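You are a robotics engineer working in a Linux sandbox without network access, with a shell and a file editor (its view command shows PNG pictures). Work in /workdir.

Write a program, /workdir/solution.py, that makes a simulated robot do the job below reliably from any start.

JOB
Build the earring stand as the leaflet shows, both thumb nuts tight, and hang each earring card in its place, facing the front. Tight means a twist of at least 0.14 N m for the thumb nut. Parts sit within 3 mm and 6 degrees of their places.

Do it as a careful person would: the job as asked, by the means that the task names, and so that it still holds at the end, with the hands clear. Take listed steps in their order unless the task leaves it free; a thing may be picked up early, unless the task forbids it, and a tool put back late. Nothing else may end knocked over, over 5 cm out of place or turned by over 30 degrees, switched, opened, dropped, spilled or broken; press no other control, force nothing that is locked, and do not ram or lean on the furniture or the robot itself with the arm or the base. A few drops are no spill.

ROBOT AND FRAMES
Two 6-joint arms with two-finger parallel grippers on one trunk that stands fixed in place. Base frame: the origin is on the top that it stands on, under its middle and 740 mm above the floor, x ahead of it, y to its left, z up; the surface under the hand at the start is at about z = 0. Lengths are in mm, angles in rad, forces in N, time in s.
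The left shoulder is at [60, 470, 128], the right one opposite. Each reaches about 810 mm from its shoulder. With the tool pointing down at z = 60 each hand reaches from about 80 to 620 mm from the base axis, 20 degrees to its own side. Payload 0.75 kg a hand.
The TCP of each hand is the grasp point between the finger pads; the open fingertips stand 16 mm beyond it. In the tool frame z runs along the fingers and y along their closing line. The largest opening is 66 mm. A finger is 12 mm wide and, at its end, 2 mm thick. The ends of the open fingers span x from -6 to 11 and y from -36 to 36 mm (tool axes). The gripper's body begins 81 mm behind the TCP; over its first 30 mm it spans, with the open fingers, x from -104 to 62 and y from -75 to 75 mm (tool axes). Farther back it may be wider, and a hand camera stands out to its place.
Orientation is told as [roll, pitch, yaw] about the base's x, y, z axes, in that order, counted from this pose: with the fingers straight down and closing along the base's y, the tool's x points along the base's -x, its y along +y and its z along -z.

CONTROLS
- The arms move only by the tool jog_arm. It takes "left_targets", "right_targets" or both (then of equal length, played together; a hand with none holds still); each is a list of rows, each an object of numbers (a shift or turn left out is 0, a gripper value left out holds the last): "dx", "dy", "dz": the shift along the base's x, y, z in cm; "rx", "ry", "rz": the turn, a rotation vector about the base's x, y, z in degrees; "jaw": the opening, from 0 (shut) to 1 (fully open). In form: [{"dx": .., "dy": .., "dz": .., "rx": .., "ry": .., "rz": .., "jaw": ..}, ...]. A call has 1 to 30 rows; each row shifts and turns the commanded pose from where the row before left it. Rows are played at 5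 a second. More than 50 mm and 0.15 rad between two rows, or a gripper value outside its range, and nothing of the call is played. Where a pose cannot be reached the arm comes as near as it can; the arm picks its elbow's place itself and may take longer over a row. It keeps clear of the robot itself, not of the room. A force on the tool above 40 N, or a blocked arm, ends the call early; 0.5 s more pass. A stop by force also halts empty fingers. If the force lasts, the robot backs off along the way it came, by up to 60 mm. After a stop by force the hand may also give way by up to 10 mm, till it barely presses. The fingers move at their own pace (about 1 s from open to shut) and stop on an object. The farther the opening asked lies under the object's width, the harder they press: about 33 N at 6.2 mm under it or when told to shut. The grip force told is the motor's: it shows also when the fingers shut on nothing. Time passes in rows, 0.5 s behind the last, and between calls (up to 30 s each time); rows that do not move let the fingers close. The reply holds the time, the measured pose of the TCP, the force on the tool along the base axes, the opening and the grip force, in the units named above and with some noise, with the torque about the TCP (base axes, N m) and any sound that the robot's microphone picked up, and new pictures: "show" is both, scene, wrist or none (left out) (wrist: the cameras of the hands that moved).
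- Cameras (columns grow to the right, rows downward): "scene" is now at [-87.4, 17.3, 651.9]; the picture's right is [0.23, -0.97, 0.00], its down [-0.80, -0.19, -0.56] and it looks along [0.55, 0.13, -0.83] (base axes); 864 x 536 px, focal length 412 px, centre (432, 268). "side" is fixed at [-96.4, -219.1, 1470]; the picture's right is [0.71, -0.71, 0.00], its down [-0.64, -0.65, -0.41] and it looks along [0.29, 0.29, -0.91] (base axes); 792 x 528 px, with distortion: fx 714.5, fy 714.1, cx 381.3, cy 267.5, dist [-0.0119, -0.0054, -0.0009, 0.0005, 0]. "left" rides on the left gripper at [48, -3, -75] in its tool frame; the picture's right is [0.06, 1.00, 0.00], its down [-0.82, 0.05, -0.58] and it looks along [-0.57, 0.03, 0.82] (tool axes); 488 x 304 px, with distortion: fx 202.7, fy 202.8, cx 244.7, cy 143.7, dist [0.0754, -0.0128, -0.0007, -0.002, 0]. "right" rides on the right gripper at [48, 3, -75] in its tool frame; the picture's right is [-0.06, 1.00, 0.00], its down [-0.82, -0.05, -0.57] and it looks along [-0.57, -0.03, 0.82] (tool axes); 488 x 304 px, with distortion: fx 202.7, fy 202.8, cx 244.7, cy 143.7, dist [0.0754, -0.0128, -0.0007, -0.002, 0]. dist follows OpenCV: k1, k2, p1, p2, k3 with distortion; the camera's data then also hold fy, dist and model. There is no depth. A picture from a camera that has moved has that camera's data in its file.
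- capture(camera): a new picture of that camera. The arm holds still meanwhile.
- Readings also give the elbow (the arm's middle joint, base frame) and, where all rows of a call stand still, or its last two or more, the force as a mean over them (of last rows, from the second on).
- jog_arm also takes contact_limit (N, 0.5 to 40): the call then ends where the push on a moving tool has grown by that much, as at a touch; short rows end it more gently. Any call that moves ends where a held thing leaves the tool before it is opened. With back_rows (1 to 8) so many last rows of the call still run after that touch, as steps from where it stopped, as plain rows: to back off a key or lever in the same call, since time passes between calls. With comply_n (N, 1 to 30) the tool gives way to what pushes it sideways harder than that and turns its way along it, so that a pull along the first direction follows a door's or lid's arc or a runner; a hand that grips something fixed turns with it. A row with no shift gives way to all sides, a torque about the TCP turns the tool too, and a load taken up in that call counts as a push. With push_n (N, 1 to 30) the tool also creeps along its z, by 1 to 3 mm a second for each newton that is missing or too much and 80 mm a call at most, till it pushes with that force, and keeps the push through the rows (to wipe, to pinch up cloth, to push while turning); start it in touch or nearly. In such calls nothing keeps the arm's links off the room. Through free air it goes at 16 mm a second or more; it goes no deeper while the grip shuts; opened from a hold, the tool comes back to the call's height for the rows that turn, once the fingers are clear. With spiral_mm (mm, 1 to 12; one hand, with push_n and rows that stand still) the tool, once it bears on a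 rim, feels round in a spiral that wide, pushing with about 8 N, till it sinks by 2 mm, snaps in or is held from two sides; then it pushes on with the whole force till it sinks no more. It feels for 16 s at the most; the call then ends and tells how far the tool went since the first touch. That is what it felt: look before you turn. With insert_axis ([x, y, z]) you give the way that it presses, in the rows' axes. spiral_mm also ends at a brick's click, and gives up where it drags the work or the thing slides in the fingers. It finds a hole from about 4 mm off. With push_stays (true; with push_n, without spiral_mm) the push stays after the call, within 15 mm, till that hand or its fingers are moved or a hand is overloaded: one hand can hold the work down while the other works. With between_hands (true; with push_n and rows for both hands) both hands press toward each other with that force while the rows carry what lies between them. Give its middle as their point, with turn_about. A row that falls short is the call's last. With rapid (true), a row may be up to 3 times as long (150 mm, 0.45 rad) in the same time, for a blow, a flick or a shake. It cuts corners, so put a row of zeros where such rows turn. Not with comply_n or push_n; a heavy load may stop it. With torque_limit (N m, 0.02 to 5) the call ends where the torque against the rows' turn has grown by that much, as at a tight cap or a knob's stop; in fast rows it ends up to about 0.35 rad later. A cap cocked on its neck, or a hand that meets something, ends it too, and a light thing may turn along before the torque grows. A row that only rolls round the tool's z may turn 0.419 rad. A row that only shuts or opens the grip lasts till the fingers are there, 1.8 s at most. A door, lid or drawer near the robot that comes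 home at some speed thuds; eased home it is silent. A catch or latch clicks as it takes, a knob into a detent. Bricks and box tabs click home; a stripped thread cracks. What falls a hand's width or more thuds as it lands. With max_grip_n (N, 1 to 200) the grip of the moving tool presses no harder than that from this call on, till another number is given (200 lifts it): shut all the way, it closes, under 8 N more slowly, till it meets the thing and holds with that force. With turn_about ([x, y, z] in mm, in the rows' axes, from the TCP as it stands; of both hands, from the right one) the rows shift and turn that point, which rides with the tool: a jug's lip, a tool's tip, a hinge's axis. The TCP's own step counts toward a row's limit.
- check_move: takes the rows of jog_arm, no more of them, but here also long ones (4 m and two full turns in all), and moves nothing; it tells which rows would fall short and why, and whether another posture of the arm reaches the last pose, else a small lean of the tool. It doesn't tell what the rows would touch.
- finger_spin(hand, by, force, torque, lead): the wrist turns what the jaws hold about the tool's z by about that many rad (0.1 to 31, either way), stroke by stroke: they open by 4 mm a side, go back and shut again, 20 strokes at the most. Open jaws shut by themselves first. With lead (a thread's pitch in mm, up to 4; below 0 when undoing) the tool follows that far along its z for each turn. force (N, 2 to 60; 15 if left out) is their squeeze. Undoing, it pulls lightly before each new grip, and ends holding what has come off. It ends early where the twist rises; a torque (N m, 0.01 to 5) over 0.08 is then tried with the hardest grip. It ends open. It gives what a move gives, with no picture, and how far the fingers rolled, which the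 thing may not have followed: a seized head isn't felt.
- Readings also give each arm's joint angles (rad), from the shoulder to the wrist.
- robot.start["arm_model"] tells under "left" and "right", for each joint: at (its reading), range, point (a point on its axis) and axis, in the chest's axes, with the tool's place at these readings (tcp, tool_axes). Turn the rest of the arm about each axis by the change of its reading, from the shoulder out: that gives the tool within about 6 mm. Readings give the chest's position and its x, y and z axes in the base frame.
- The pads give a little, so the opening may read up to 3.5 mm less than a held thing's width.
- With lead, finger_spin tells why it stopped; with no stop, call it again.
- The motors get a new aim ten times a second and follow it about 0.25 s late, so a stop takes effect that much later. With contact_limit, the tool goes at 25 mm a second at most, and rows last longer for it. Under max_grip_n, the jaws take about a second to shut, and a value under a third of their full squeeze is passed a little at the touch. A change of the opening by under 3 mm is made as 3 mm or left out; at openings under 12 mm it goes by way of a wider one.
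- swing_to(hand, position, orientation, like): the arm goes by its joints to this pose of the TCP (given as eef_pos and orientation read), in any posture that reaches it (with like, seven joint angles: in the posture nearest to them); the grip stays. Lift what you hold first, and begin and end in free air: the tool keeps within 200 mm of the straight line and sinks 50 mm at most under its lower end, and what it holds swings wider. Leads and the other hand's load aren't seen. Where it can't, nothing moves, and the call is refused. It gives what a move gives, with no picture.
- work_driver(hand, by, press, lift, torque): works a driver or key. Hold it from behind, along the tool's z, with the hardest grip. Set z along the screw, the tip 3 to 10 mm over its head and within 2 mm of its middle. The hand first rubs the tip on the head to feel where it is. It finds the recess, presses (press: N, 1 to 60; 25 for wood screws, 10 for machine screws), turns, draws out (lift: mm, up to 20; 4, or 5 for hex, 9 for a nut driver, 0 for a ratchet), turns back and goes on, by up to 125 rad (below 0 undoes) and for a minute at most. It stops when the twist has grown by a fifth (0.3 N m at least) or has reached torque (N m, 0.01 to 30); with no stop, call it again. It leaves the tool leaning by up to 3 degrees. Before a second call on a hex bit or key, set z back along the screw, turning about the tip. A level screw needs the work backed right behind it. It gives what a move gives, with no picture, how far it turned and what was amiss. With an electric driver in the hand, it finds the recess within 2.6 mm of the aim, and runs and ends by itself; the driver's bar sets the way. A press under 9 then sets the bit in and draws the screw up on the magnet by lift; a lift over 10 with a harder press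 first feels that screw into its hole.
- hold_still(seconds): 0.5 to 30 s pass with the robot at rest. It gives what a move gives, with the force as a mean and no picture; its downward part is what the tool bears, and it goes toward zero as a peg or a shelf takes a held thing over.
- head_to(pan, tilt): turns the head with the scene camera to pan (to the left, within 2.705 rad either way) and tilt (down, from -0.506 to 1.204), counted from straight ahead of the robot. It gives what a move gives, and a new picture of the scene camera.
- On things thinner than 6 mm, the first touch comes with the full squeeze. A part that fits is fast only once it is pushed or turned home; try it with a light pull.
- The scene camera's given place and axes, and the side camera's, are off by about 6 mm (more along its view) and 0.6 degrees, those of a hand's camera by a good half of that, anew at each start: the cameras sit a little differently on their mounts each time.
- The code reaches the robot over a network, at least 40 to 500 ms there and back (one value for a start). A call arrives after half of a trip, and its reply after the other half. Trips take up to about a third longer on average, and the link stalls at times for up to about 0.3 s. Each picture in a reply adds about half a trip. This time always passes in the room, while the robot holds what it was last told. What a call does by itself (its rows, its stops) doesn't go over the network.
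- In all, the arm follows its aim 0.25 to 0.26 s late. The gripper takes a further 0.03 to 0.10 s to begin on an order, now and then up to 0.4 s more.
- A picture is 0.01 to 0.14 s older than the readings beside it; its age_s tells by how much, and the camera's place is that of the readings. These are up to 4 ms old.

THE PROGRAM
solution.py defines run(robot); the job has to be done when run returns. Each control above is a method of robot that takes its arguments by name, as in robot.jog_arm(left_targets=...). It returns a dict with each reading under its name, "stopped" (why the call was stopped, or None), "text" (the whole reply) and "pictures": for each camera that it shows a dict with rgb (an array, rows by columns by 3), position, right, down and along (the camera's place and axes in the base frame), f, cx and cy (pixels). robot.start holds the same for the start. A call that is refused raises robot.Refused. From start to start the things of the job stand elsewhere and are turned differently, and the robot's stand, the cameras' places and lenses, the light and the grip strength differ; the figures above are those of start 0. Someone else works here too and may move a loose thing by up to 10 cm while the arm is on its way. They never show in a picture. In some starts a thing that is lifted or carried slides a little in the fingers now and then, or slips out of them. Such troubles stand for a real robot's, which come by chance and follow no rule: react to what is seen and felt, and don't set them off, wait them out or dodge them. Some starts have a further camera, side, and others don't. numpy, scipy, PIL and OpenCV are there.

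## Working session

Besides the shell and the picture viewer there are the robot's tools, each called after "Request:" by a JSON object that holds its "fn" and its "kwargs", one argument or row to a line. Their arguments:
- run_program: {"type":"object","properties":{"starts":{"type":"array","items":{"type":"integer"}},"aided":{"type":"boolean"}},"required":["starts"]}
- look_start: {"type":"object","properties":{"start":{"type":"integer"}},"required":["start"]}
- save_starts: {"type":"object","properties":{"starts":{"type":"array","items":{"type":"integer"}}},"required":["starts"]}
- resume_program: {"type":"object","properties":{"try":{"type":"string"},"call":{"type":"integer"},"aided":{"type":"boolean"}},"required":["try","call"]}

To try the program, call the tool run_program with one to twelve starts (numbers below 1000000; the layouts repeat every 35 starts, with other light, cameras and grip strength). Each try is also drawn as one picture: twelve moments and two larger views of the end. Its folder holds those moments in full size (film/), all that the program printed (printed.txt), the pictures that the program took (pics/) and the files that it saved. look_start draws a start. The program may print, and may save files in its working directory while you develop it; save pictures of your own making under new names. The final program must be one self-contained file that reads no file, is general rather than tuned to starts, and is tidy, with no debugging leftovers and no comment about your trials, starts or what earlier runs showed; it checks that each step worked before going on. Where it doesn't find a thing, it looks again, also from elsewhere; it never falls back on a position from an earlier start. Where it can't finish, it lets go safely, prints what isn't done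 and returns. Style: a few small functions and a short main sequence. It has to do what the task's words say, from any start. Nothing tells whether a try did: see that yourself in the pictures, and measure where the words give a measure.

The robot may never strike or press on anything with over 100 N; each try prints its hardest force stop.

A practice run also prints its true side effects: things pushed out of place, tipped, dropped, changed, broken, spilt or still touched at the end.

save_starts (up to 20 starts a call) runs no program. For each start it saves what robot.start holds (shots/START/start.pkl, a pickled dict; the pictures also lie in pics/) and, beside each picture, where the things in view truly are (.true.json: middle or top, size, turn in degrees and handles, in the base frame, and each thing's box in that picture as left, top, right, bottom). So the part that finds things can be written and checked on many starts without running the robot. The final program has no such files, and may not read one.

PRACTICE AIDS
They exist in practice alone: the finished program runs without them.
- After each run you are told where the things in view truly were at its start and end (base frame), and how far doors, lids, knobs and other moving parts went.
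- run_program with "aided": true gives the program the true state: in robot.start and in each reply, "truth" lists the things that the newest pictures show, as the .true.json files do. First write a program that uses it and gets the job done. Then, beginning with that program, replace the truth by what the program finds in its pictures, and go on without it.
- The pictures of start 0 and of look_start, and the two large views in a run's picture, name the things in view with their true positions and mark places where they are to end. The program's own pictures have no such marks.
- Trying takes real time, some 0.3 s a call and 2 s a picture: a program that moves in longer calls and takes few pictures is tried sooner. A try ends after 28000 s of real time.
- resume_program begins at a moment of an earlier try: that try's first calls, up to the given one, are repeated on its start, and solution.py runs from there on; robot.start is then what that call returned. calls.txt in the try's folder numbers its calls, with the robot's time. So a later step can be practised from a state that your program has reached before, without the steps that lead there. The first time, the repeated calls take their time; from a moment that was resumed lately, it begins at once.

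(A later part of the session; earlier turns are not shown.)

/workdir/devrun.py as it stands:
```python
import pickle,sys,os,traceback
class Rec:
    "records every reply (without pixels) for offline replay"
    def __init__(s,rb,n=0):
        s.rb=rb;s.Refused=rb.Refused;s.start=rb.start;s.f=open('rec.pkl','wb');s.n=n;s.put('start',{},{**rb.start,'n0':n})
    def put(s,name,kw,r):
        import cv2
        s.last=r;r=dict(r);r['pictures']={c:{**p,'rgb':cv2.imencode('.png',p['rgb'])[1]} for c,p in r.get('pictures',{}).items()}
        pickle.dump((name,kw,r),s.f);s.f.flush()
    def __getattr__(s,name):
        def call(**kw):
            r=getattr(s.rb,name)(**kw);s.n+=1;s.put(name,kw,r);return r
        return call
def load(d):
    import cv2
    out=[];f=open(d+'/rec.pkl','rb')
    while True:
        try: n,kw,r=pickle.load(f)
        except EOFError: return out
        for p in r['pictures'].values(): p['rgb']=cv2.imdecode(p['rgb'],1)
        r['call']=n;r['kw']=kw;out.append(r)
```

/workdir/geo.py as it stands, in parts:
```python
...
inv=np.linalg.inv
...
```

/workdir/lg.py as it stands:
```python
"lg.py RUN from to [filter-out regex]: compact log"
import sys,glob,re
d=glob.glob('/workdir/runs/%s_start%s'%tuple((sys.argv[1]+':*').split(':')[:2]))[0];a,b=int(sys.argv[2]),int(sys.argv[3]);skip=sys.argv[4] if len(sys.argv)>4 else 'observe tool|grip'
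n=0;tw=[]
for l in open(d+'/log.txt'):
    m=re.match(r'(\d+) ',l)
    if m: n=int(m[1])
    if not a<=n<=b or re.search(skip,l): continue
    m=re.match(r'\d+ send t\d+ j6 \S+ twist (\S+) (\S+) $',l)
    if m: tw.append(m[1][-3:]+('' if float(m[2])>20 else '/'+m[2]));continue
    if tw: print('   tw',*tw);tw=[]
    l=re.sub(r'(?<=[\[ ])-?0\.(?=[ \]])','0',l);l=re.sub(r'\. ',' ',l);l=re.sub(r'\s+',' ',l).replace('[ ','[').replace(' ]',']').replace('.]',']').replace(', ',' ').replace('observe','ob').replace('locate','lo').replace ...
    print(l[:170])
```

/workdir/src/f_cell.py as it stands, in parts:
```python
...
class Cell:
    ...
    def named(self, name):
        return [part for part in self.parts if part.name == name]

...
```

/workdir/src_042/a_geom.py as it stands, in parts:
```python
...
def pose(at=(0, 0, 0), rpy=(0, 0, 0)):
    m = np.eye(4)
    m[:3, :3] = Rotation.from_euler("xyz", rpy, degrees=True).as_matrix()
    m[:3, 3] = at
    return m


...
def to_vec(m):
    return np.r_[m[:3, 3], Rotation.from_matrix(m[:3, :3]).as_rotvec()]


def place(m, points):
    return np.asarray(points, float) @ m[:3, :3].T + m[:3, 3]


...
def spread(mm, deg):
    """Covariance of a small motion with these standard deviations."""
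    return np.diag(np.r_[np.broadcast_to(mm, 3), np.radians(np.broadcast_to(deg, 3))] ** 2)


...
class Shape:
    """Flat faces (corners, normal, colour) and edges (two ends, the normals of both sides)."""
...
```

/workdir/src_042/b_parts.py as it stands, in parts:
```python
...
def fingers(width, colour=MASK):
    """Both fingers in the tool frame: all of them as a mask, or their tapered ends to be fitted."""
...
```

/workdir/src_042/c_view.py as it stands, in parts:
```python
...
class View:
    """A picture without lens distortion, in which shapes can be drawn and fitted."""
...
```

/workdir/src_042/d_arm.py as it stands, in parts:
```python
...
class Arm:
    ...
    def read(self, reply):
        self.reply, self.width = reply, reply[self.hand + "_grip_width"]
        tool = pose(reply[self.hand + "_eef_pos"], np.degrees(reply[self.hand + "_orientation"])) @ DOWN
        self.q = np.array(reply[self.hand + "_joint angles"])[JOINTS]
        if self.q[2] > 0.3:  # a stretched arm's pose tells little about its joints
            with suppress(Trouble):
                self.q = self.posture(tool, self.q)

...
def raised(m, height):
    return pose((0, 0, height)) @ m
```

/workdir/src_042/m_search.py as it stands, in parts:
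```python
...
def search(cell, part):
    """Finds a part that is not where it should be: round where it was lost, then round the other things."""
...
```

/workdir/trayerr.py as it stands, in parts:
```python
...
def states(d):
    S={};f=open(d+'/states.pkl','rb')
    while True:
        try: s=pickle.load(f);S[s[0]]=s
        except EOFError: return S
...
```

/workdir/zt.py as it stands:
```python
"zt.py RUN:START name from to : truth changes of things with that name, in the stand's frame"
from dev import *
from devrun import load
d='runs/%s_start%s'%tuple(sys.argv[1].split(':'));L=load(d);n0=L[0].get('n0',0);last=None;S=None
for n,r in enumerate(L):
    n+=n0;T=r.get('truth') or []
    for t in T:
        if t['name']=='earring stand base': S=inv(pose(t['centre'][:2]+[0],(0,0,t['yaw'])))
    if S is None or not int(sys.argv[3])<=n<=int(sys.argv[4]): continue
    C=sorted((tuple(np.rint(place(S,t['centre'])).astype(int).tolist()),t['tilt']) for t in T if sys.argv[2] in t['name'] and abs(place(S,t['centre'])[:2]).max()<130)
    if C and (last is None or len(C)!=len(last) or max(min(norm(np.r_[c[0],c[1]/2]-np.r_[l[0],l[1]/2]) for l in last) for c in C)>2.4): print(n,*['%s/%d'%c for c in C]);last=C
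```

View /workdir/v/a.png

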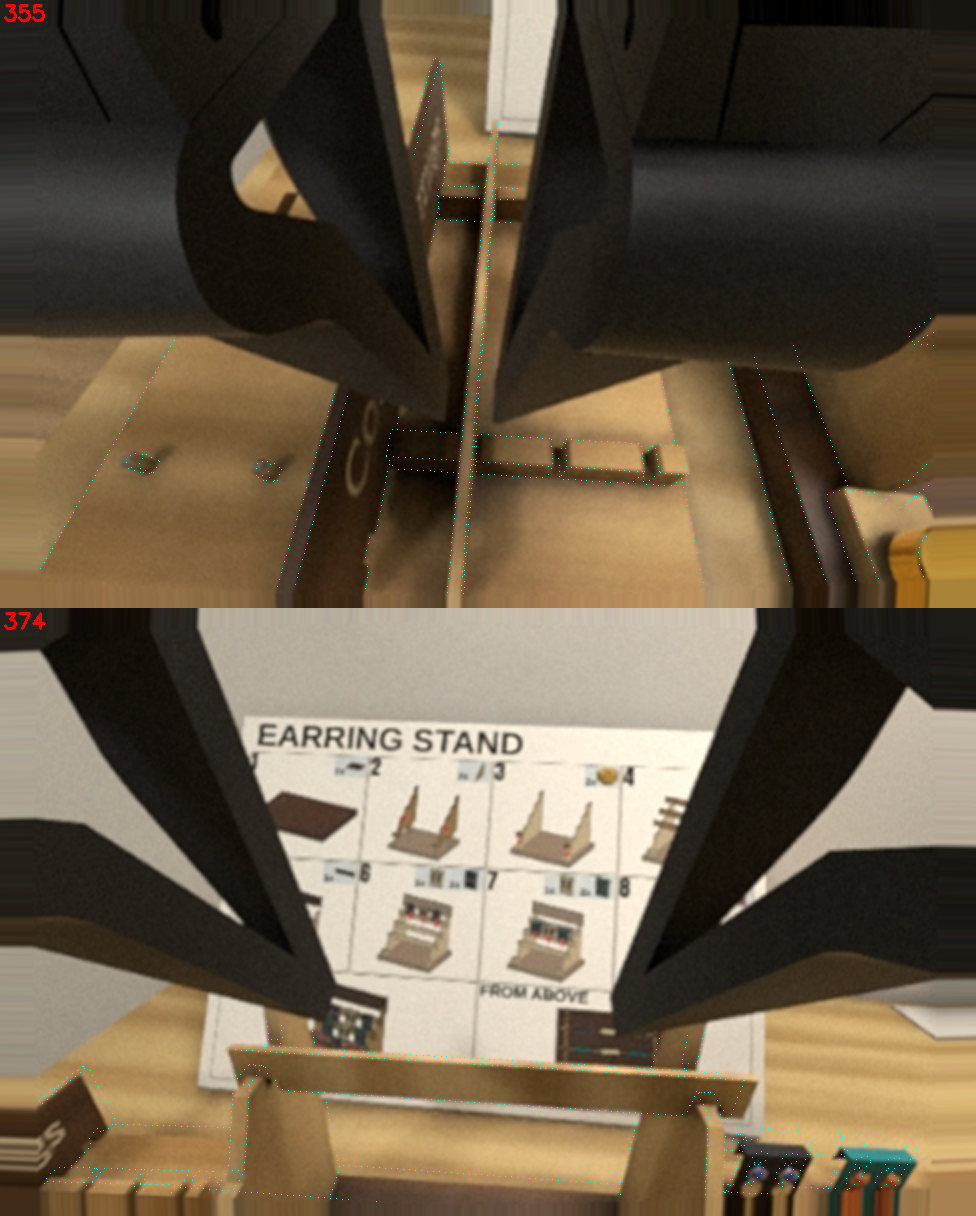

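```bash
cd /workdir; n=$(grep "STEP 20" runs/045_start29/log.txt | cut -d' ' -f1); python3 lg.py 045:29 $n $((n+48)) | cut -c1-150 | grep -v "obs tool\|obs rack" | head -64; python3 zt.py 045:29 rail $n $((n+150))
```

```text
684 ob stand 0.57 [1.9 0.6 0.9] [0.1 0 -0.1] 
684 lo teal stand True 0.76/88 [0.3 -0.4 0 0.8 0.2 0.2] 
684 lo cream stand True 0.77/76 [-0.7 -0.2 0.5 -0.7 -0.1 0] 
684 lo teal stand True 0.76/90 [0.3 -0.3 -0.2 4.2 0.1 0.1] 
684 STEP 20 fit_card 
685 t1263 r17 [199 -61 89] err [2.3 -0.9 0.8] [-0.2 0 0.2] F [-0.6 5.7 -0.4] w 25.9 
686 ob tray 0.72 [0.5 -0.7 0] [-0.3 0 -0.2] 
686 lo pink tray True 0.64/55 [0 -2.8 0.2 3.8 0 0] 
687 t1265 r2 [194 -59 71] err [0.7 1.3 -5.8] [0.5 0.2 0] F [1.8 -5.4 0.6] w 25.9 
688 t1266 r1 [194 -59 74] err [0.8 0.9 -2.8] [0.3 -0.2 0.1] F [0.2 0.7 -1.4] w 25.9 
689 t1267 r1 [193 -60 78] err [0 -0.1 0.7] [0.2 -0.1 0.1] F [0.3 0.2 -2.0] w 25.9 
690 t1268 r2 [193 -60 69] err [-0.2 0.2 1.6] [-0.1 0 -0.1] F [0.0 -0.5 1.0] w 25.9 
692 t1272 r10 [193 -59 76] err [-0.2 0.5 -6.5] [0.4 0.2 0.4] F [-0.6 -2.2 -2.8] w 7.0 
693 t1274 r3 [194 -59 84] err [0.2 0.3 -4.7] [0.4 0.2 -0.1] F [0.0 -1.3 -0.9] w 7.0 
694 t1279 r23 [261 224 119] err [2.1 1 -0.1] [0 0 0.1] F [0.9 -0.4 0.4] w 7.0 
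695 ob stand 0.54 [0.8 -0.3 0.1] [-0.4 0.2 0.3] 
695 lo pink tool True 0.68/33 [-0.4 0 0.4 -0.1 -0.8 -0.2] 
696 t1281 r3 [261 211 112] err [0.6 1.2 0.7] [0 -0.1 0.2] F [-1.1 1.8 -0.1] w 7.0 
697 t1282 r1 [260 210 112] err [0.5 0.4 0.8] [-0.1 -0.2 0.4] F [-1.1 2.1 1.5] w 7.0 
698 send t1284 j6 -120 twist -0.01 7.0 stopped in row 8 (left hand): the force on the tool passed its limit at 40 
698 Trouble: a move was cut short: stopped in row 8 (left hand): the force on the tool passed its limit at 40 N (the readings are from after the stop)
699 t1286 r4 [262 209 133] err [0.4 0.8 -2] [0.3 0.1 0.3] F [0.4 0.2 -2.5] w 7.0 
701 t1292 r25 [300 294 300] err [-1.4 -0.4 -2.3] [0.2 0 0.1] F [1.0 -0.7 -1.5] w 7.0 
702 t1296 r15 [208 641 274] err [1.1 0.2 1.4] [0 -0.1 0.1] F [-0.4 -1.2 -2.0] w 7.0 
704 t1304 r20 [188 181 195] err [0 0 0.6] [0.3 0.1 0] F [-0.5 1.4 -1.2] w 7.0 
705 ob stand 0.67 [-1.8 -2.5 -0.1] [-0.2 0.1 0.5] 
705 ob rack 0.81 [0.7 1 0] [-0.2 -0.2 -0.1] 
705 ob tray 0.81 [-0.1 -4.9 0] [0 0 1.3] 
706 t1308 r10 [195 159 222] err [1 0.4 -0.4] [0.2 -0.3 0.1] F [-0.5 2.2 -1.3] w 7.0 
707 ob stand 0.57 [0.7 -0.4 0.2] [0 0 0.3] 
707 ob rack 0.83 [-0.1 0 0] [0 0 0] 
707 ob tray 0.00 [0 0 0] [0 0 0] 
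708 t1313 r20 [208 200 193] err [0.8 0.4 -0.1] [-0.1 -0.2 0.3] F [0.3 -1.1 1.3] w 7.0 
709 ob stand 0.63 [0.1 -0.9 -0.1] [0 -0.3 -0.5] 
709 ob rack 0.00 [0 0 0] [0 0 0] 
709 ob tray 0.00 [0 0 0] [0 0 0] 
710 t1319 r19 [259 218 118] err [0.8 -0.4 -1] [-0.2 -0.2 0.1] F [-0.4 -0.1 0.7] w 7.0 
711 ob stand 0.70 [2 -0.6 0.7] [-0.1 0.2 -0.1] 
711 lo pink tool True 0.55/34 [-0.2 0 -0.8 0.3 0.8 -0.2] 
712 t1320 r2 [261 207 113] err [-0.6 0.4 1.5] [0.2 -0.1 0.1] F [-2.6 4.5 2.9] w 7.0 
713 TRUE base moved [1 -3 -1] 
713 send t1322 j6 -120 twist -0.03 7.0 stopped in row 8 (left hand): the force on the tool passed its limit at 40 
713 Trouble: a move was cut short: stopped in row 8 (left hand): the force on the tool passed its limit at 40 N (the readings are from after the stop)
714 t1324 r4 [263 204 134] err [0 0.5 -1.2] [0.2 0 0.2] F [0.5 0.5 -2.0] w 7.0 
716 t1331 r25 [301 295 302] err [-0.5 0.1 0.2] [0 -0.3 -0.1] F [1.3 -1.8 1.0] w 7.0 
717 send t1335 j6 -50 twist 0.03 0.0 stopped in row 16 (left hand): the held thing left the tool; the commanded 
717 Trouble: a move was cut short: stopped in row 16 (left hand): the held thing left the tool; the commanded pose is now the measured one 
718 send t1336 j6 -50 twist -0.02 0.0 heard: thud thud 
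718 t1336 r4 [206 641 293] err [-0.4 0 -2.1] [-0.3 0.4 0] F [-0.3 -0.4 -1.1] w 0.0 
720 t1341 r15 [301 295 302] err [-0.8 0.1 0.6] [0.1 -0.3 0.2] F [-2.1 0.4 -1.4] w 0.0 
721 t1345 r15 [207 640 271] err [0.8 -1.1 -0.5] [-0.1 0 -0.2] F [-0.2 -0.6 -1.6] w 0.0 
723 t1354 r20 [190 178 188] err [1 0.5 0.7] [-0.1 0.3 0] F [-1.1 1.8 -1.6] w 65.9 
724 ob stand 0.71 [-1.2 -1.6 0.9] [-0.2 -0.1 0.5] 
724 ob rack 0.83 [1.8 0 0] [0 -0.2 -0.2] 
724 ob tray 0.85 [-0.3 -0.7 -0.1] [0 0 -0.1] 
725 t1357 r10 [196 155 220] err [0.6 -0.4 1.2] [0 -0.4 -0.1] F [-0.6 2.2 -1.7] w 34.9 
726 ob stand 0.55 [-0.2 -0.2 -0.4] [-0.1 -0.1 0.3] 
726 ob rack 0.81 [0 0 0] [0.1 0 -0.1] 
726 ob tray 0.00 [0 0 0] [0 0 0] 
727 t1363 r21 [209 199 169] err [0.1 1.7 1.3] [0 0.1 -0.1] F [0.6 -0.5 1.7] w 65.9 
728 ob stand 0.63 [0.8 -2.5 -0.7] [0.5 0.1 -0.4] 
728 ob rack 0.00 [0 0 0] [0 0 0] 
728 ob tray 0.78 [-3.5 -2.4 0] [0 0 0.3] 
729 t1369 r24 [257 624 210] err [0.7 1.3 -0.3] [-0.1 0.1 0.4] F [-0.7 -1.1 -0.9] w 65.9 
684 (-2, -24, 80)/0 (0, 51, 130)/0 (1, 14, 102)/0
696 (-2, -23, 80)/7 (0, 51, 130)/0 (1, 14, 102)/0
698 (-2, -23, 80)/13 (1, 14, 102)/1 (1, 51, 130)/2
699 (-2, -25, 80)/0 (1, 14, 102)/1 (1, 51, 130)/2
712 (-2, -23, 80)/12 (1, 14, 102)/1 (1, 51, 130)/2
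714 (-3, -24, 80)/0 (0, 14, 102)/5 (0, 52, 130)/6
```

```bash
cd /workdir; export OMP_NUM_THREADS=1; n=$(grep "STEP 4 " runs/045_start29/log.txt | cut -d' ' -f1); python3 zt.py 045:29 rail $n $((n+22)); python3 lg.py 045:29 $n $((n+24)) | cut -c1-120 | grep "ob \|lo " ; cat > t73.py <<'E'
"bars: located x in the rack, true x offset above the stand, true x in rack"
from dev import *
from devrun import load
for d in sorted(glob.glob('runs/04[25]_start*')):
    L=load(d);step=0;out=[];R=None;S=None;loc=None
    T0=L[0]['truth'] if 'truth' in L[0] else L[1]['truth']
    lines=open(d+'/log.txt').read().split('\n')
    for i,l in enumerate(lines):
        w=l.split()
        if 'STEP' in l: step=int(w[2])
        if not 4<=step<=7: continue
        if 'locate' in l and ' rack ' in l: loc=float(l.split('[')[1].split()[0]);k=0
        if 'observe stand' in l and loc is not None:
            k+=1
            if k==2:
                T=L[int(w[0])]['truth'];b=[t for t in T if t['name']=='earring stand base']
                sd=[t for t in T if t['name']=='stepped side']
                if len(sd)==2:
                    c=np.mean([t['centre'] for t in sd],0);S=inv(pose(c*(1,1,0),(0,0,sd[0]['yaw'])))
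                    t=max([t for t in T if t['name']==('card rail' if step<7 else 'stall sign') and norm(place(S,t['centre'])[:2])<100],key=lambda t:t['centre'][2])
                    cp=pickle.load(open(d+'/cp_8.pkl','rb'))[1];bar=(cp.named('rail')+cp.named('sign'))[step-4]
                    out.append((loc,round(float(place(S,t['centre'])[0]*np.sign(bar.seat[0,0])),1)))
                loc=None
    print(d[5:],out)
E
python3 t73.py
```

```text
406 (36, -28, 108)/0
408 (0, -28, 101)/0
410 (-2, -29, 95)/0
411 (-2, -27, 88)/0
412 (-2, -23, 80)/0
398 ob rack 0.81 [-0.9 0.2 -0.7] [0 0 -0.3] 
398 lo rail rack True 0.88/119 [2.1 -0.1 0 -0.4 0 0] 
400 ob rack 0.85 [-0.4 -0.4 0.4] [0.1 0 0.1] 
407 ob stand 0.86 [-0.7 1.1 0.5] [0.1 0.1 0.1] 
409 ob stand 0.90 [-0.3 0.5 0] [-0.1 -0.1 -0.2] 
418 ob stand 0.58 [0.6 -1.3 -4.6] [-0.3 -0.2 -0.5] 
418 lo rail stand True 0.88/155 [-2.2 -0.8 1 0.6 0.1 0.3] 
420 ob rack 0.73 [0.4 0.5 -0.4] [-0.1 0 -0.1] 
420 lo rail rack True 0.81/133 [2 -0.4 -0.1 -1.3 0 0] 
042_start47 [(0.1, 1.0), (-0.0, 1.3), (-0.0, -0.2), (0.0, -0.6)]
042_start48 [(-1.1, 2.4), (1.1, -0.7), (0.2, -0.5), (0.0, 0.0)]
042_start49 [(0.1, 1.0), (-0.0, 2.2), (-0.3, 0.6), (0.1, 0.8)]
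042_start50 [(-0.1, -5.0), (0.0, 0.4), (0.1, 0.7), (-0.3, 1.0)]
042_start51 [(-0.2, 2.1), (0.0, 0.1), (-0.7, 1.0), (-0.0, -1.0)]
042_start52 [(0.0, -0.4), (-0.4, 0.3), (0.0, -0.1), (-0.3, 0.4)]
042_start53 [(0.0, 2.1), (0.1, 0.8), (1.4, -3.1), (-0.4, -0.6)]
042_start54 [(-1.9, 1.9), (0.1, 0.6), (-0.1, 1.3), (-0.3, 1.0)]
042_start55 [(-0.2, 1.2), (0.2, 1.1), (0.1, 0.2), (0.0, -0.1)]
042_start56 [(-0.1, 1.4), (0.3, -1.4), (-0.0, -0.5), (0.2, -0.2)]
042_start57 [(-0.1, 1.2), (-0.1, 1.4), (0.9, -1.4), (-0.4, -0.2)]
042_start58 [(0.1, -0.5), (0.1, -0.3), (0.3, -0.4), (-0.0, 0.1)]
045_start1 [(0.3, 1.4), (-0.2, 2.7), (-0.0, 2.1), (0.1, -0.4)]
045_start10 [(0.0, 0.7), (-0.2, 1.1), (-0.7, -0.4), (0.4, 0.2)]
045_start12 [(0.2, 0.5), (-0.3, 1.4), (0.1, 0.9), (0.1, 0.6)]
045_start13 [(0.0, 0.7), (0.3, -1.2), (0.2, 0.2), (-0.1, 1.5)]
045_start16 [(-0.3, 2.5), (-1.1, 2.2), (-0.1, 1.2), (0.3, -0.2)]
045_start17 [(-0.1, 0.4), (-0.5, 0.7), (0.0, 0.1), (-0.3, 0.6)]
045_start2 [(-0.1, 1.9), (0.0, -0.5), (-0.1, -0.8), (-0.5, 0.3)]
045_start29 [(2.1, -1.2), (2.0, -1.6), (1.0, -2.0), (-0.1, -1.2)]
045_start34 [(-0.0, -0.3), (0.0, 0.1), (0.0, 0.5), (-0.3, -0.7)]
045_start4 [(-0.1, 1.7), (0.0, 2.8), (0.1, 0.2), (0.1, -0.5)]
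045_start7 [(1.1, -0.2), (0.2, 0.5), (1.8, -2.9), (0.8, -1.8)]
045_start9 [(0.2, 0.8), (0.1, 0.4), (0.0, 0.1), (-0.2, 0.2)]
```

```bash
cd /workdir; cat > t74.py <<'E'
import glob,re
for d in sorted(glob.glob('runs/04[25]_start*')):
    step=0;out=[];lines=open(d+'/log.txt').read().split('\n');E=[]
    for i,l in enumerate(lines):
        w=l.split()
        if 'STEP' in l: step=int(w[2])
        if 4<=step<=7 and ' rows ' in l:
            n=int(w[4]);e=[float(v) for v in re.search(r'err \[([^\]]*)',l)[1].split()];z=float(re.search(r'\[([^\]]*)',l)[1].split()[2])
            if n>=26 and n<=34 and E and 10<=E[-1][0]<=16 and abs(z-E[-1][2])<15: out.append('%d:%.1f/%.0f'%(step,E[-1][1]+6,E[-1][2]-z))
            E.append((n,e[2],z))
    print(d[5:],*out)
E
python3 t74.py
```

```text
042_start47 4:7.9/8 5:7.7/7 6:7.1/8 7:8.3/8
042_start48 4:8.6/8 5:10.1/8 6:9.5/8 7:8.5/8
042_start49 4:7.2/7 5:8.0/8 6:7.7/8 7:7.4/7
042_start50 4:8.4/8 5:8.5/9 6:7.7/8 7:6.2/8
042_start51 4:7.9/8 5:8.8/8 6:9.2/8 7:8.2/8
042_start52 4:8.5/8 5:8.6/8 6:8.1/9 7:8.0/10
042_start53 4:8.3/9 5:8.0/8 6:9.2/8 7:7.9/8
042_start54 4:8.4/9 5:8.0/8 6:7.5/8 7:7.2/9
042_start55 4:8.4/8 5:11.3/9 6:11.8/8 7:8.4/8
042_start56 4:7.9/8 5:9.6/4 5:8.1/8 6:8.7/3 6:7.0/6 7:6.6/8
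042_start57 4:8.5/8 5:8.1/8 6:8.0/8 7:8.9/8
042_start58 4:7.8/8 5:8.0/8 6:7.7/8 7:7.4/9
045_start1 4:7.9/8 5:7.6/7 6:8.0/9 7:5.2/8
045_start10 4:8.1/8 5:8.0/8 6:7.9/7 7:13.4/8 7:7.4/8
045_start12 4:8.0/8 5:7.5/8 6:7.7/9 7:8.8/8
045_start13 4:8.6/4 4:10.6/10 5:8.7/6 6:7.5/1 6:8.1/8 7:7.0/9
045_start16 4:8.0/7 5:9.8/8 6:8.1/6 7:7.8/7
045_start17 4:8.4/8 5:8.1/8 6:7.8/9 7:6.7/9
045_start2 4:8.2/8 5:6.7/8 6:6.4/7 7:6.7/8
045_start29 4:13.8/9 5:7.1/9 6:6.8/9 7:5.2/8
045_start34 4:10.5/8 5:8.3/4 5:10.1/9 6:7.4/8 7:7.2/9
045_start4 4:8.2/8 5:9.3/10 6:7.6/8 7:6.8/8
045_start7 4:8.9/9 5:8.4/9 6:14.0/8 7:15.6/8 7:11.3/11
045_start9 4:8.4/8 5:9.9/8 6:8.4/8 7:8.6/8
```

```bash
cd /workdir; export OMP_NUM_THREADS=1 OPENBLAS_NUM_THREADS=1; cat > t75.py <<'E'
"bar check with the bar left out of the stand's fit"
from dev import *
from devrun import load
SH={'base':BASE,'rack':RACK,'tray':TRAY,'side':SIDE,'rail':RAIL,'sign':SIGN,'nut':NUT,**CARDS}
d6=lambda m:np.r_[to_vec(m)[:3],np.degrees(to_vec(m)[3:])]
for d in sorted(glob.glob('runs/04[25]_start*')):
    S={};f=open(d+'/states.pkl','rb')
    while True:
        try: s=pickle.load(f);S[s[0]]=s
        except EOFError: break
    L=load(d);step=0;out=[];prev=None
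    for l in open(d+'/log.txt'):
        w=l.split()
        if 'STEP' in l: step=int(w[2])
        if 'observe stand' in l: prev=np.array([float(v) for v in l.split('[')[1].split(']')[0].split()])
        if ('locate sign stand' in l or 'locate rail stand' in l) and 4<=step<=7:
            n=int(w[0]);r=L[n];_,cam,tool_,wd,parts=S[n];v=View(r['pictures']['left']);v.pose=cam
            if wd<60: continue
            st=[m for k,fr,m in parts if k=='base'][0];y,z=NOTCHES[step-4];seat=pose((0,y,TOP+z-14));nm='rail' if step<7 else 'sign'
            P=[(k,m) for k,fr,m in parts if fr=='stand' and not(k==nm and norm((inv(st)@m)[:3,3]-seat[:3,3])<20)]
            firm=sum((SH[k].at(inv(st)@m) for k,m in P),Shape())
            oth=[(fingers(wd),inv(cam)@tool_)]
            F=max((Fit(v,firm,inv(cam)@st@pose(-prev),spread(s,0.4),oth+[(SH[nm],inv(cam)@st@seat)]) for s in (1.5,)),key=lambda f:f.share)
            R=[Fit(v,SH[nm],F.pose@raised(seat,h),spread((1.5,.7,1.5),(2,1,.3)),oth+[(firm,F.pose)]) for h in (0,6)]
            b=max(R,key=lambda f:f.share);e=place(inv(F.pose@seat)@b.pose,[(85,0,0),(-85,0,0)])[:,2].max()
            T=[t['centre'][2] for t in r['truth'] if t['name']==('card rail' if step<7 else 'stall sign')];T=min(T,key=lambda t:abs(t-(74,102,130,171)[step-4]))-(74,102,130,171)[step-4]
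            out.append('%d/%.1f/%.1f%s'%(F.count,np.sqrt(F.cov[2,2]),e,'(T%d)'%T if T else ''))
    print(d[5:],' '.join(out))
E
python3 t75.py
```

```text
042_start47 198/0.2/1.0 146/0.2/-0.2 158/0.2/0.6 180/0.4/0.5
042_start48 181/0.1/1.1 266/0.1/0.3 314/0.1/1.9 198/0.3/0.6
042_start49 205/0.2/0.2 169/0.2/-0.0 187/0.2/0.2 200/0.3/0.1
042_start50 203/0.2/2.3 185/0.2/-0.5 207/0.2/0.1 212/0.3/0.3
042_start51 172/0.1/0.1 282/0.1/1.9 310/0.1/0.5 84/0.5/0.5
042_start52 203/0.2/1.7 196/0.2/0.2 216/0.2/0.4 207/0.3/0.3
042_start53 214/0.2/0.5 131/0.2/0.5 156/0.2/0.4 178/0.4/0.3
042_start54 208/0.2/0.0 198/0.2/0.6 210/0.2/-0.1 213/0.3/-0.1
042_start55 226/0.2/0.3 139/0.2/0.1 154/0.2/2.2 185/0.3/1.2
042_start56 198/0.2/-0.0 140/0.2/-0.3 160/0.2/-0.2 193/0.4/-0.3
042_start57 193/0.2/1.8 182/0.2/-0.0 202/0.2/-0.2 208/0.3/0.0
042_start58 196/0.2/0.1 139/0.2/0.2 140/0.3/-0.3 183/0.4/0.1
045_start1 222/0.2/0.2 134/0.2/0.5 139/0.3/0.7 148/0.4/0.2
045_start10 217/0.2/0.1 125/0.2/-0.3 143/0.2/-0.1 165/0.4/5.7(T6) 197/0.4/5.2(T6) 175/0.3/-0.3
045_start12 191/0.2/0.4 181/0.2/0.2 217/0.2/0.2 227/0.3/-0.2
045_start13 232/0.2/0.8 128/0.2/0.4 150/0.2/0.6 189/0.3/0.4
045_start16 235/0.2/0.2 155/0.2/0.4 178/0.2/0.5 197/0.4/0.9
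045_start17 208/0.2/0.9 133/0.2/1.5 159/0.2/0.3 179/0.4/0.1
045_start2 203/0.2/-0.1 126/0.2/-0.1 154/0.3/0.9 172/0.4/-0.4
045_start29 222/0.2/-0.1(T6) 182/0.2/-3.0 146/0.3/0.2 189/0.4/0.1
045_start34 209/0.2/0.9 216/0.2/0.6 242/0.2/1.6 235/0.3/0.4
045_start4 192/0.2/1.3 176/0.2/0.1 202/0.2/0.4 201/0.4/0.4
045_start7 204/0.2/1.1 129/0.2/0.1 178/0.3/-2.9(T6) 194/0.4/3.7(T6) 190/0.4/4.2(T6) 207/0.4/-2.0
045_start9 217/0.2/0.8 141/0.2/1.2 158/0.2/0.5 207/0.3/0.6
```

```bash
cd /workdir; python3 ov.py 045:29 418 c=1 s=3 crop=60,130,430,304; grep -n "def observe" -A3 devcell.py | head -5
```

```text
17:def observe(c,frame,*a,**k):
18-    W=c.world;g=inv(W.where())@W.where(frame);r=_observe(c,frame,*a,**k);e=difference(inv(g),inv(W.where(frame))@W.where())
19-    log(c.robot.n,'  observe',frame,'%.2f'%r,-e[:3].round(1),-np.degrees(e[3:]).round(1));return r
20-def locate(c,part,*a,**k):
```

View /workdir/v/a.png

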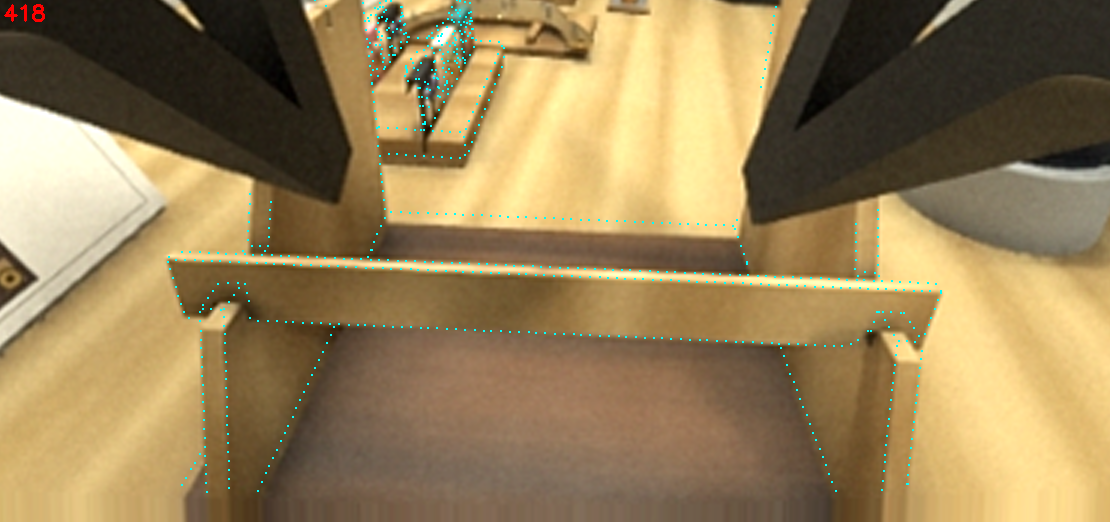

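```bash
cd /workdir; export OMP_NUM_THREADS=1 OPENBLAS_NUM_THREADS=1; sed -i 's/pose(-prev)/pose(prev)/' t75.py; python3 t75.py | cut -c1-140
```

```text
042_start47 205/0.2/1.5 147/0.2/-0.2 159/0.2/0.5 181/0.4/0.3
042_start48 180/0.1/0.5 266/0.1/0.0 312/0.1/0.6 199/0.3/0.6
042_start49 208/0.2/0.3 178/0.2/-0.0 200/0.2/1.2 201/0.3/-0.0
042_start50 207/0.2/1.5 178/0.2/-0.4 207/0.2/0.1 216/0.3/0.3
042_start51 174/0.1/0.1 278/0.1/0.4 310/0.1/1.8 84/0.5/0.4
042_start52 192/0.2/1.3 200/0.2/0.2 217/0.2/0.5 207/0.3/0.2
042_start53 210/0.2/0.4 134/0.2/0.5 156/0.3/0.3 175/0.4/0.2
042_start54 206/0.2/-0.0 195/0.2/0.6 210/0.2/-0.2 212/0.3/0.0
042_start55 225/0.2/0.3 141/0.2/0.0 154/0.2/2.3 185/0.3/1.1
042_start56 203/0.2/-0.1 144/0.2/-0.3 158/0.2/-0.1 189/0.4/-0.5
042_start57 195/0.2/0.0 187/0.2/-0.0 203/0.2/-0.2 209/0.3/-0.1
042_start58 196/0.2/0.1 141/0.2/0.3 148/0.2/-0.4 184/0.4/0.0
045_start1 214/0.2/0.2 138/0.2/0.5 143/0.3/0.4 149/0.4/0.1
045_start10 208/0.2/0.2 127/0.2/-0.3 147/0.2/-0.4 172/0.3/5.7(T6) 196/0.4/5.1(T6) 169/0.4/-0.3
045_start12 192/0.2/0.5 189/0.2/0.2 213/0.2/0.1 229/0.3/-0.2
045_start13 229/0.2/0.7 127/0.2/0.3 149/0.2/0.6 189/0.3/0.5
045_start16 226/0.2/0.2 149/0.2/1.0 180/0.2/0.5 199/0.3/0.8
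045_start17 209/0.2/1.1 138/0.2/1.5 162/0.2/0.3 181/0.3/0.0
045_start2 204/0.2/0.1 136/0.2/-0.1 156/0.2/1.2 178/0.4/-0.4
045_start29 205/0.2/5.9(T6) 136/0.2/0.1 143/0.3/0.2 190/0.4/0.3
045_start34 210/0.2/0.9 216/0.2/0.6 245/0.2/1.2 235/0.3/0.3
045_start4 190/0.2/1.4 177/0.2/0.7 205/0.2/0.4 202/0.4/0.4
045_start7 202/0.2/1.9 131/0.2/-0.0 131/0.3/4.5(T6) 189/0.4/3.9(T6) 192/0.4/4.2(T6) 193/0.4/-2.1
045_start9 218/0.2/0.4 139/0.2/1.1 170/0.2/0.5 207/0.3/0.6
```

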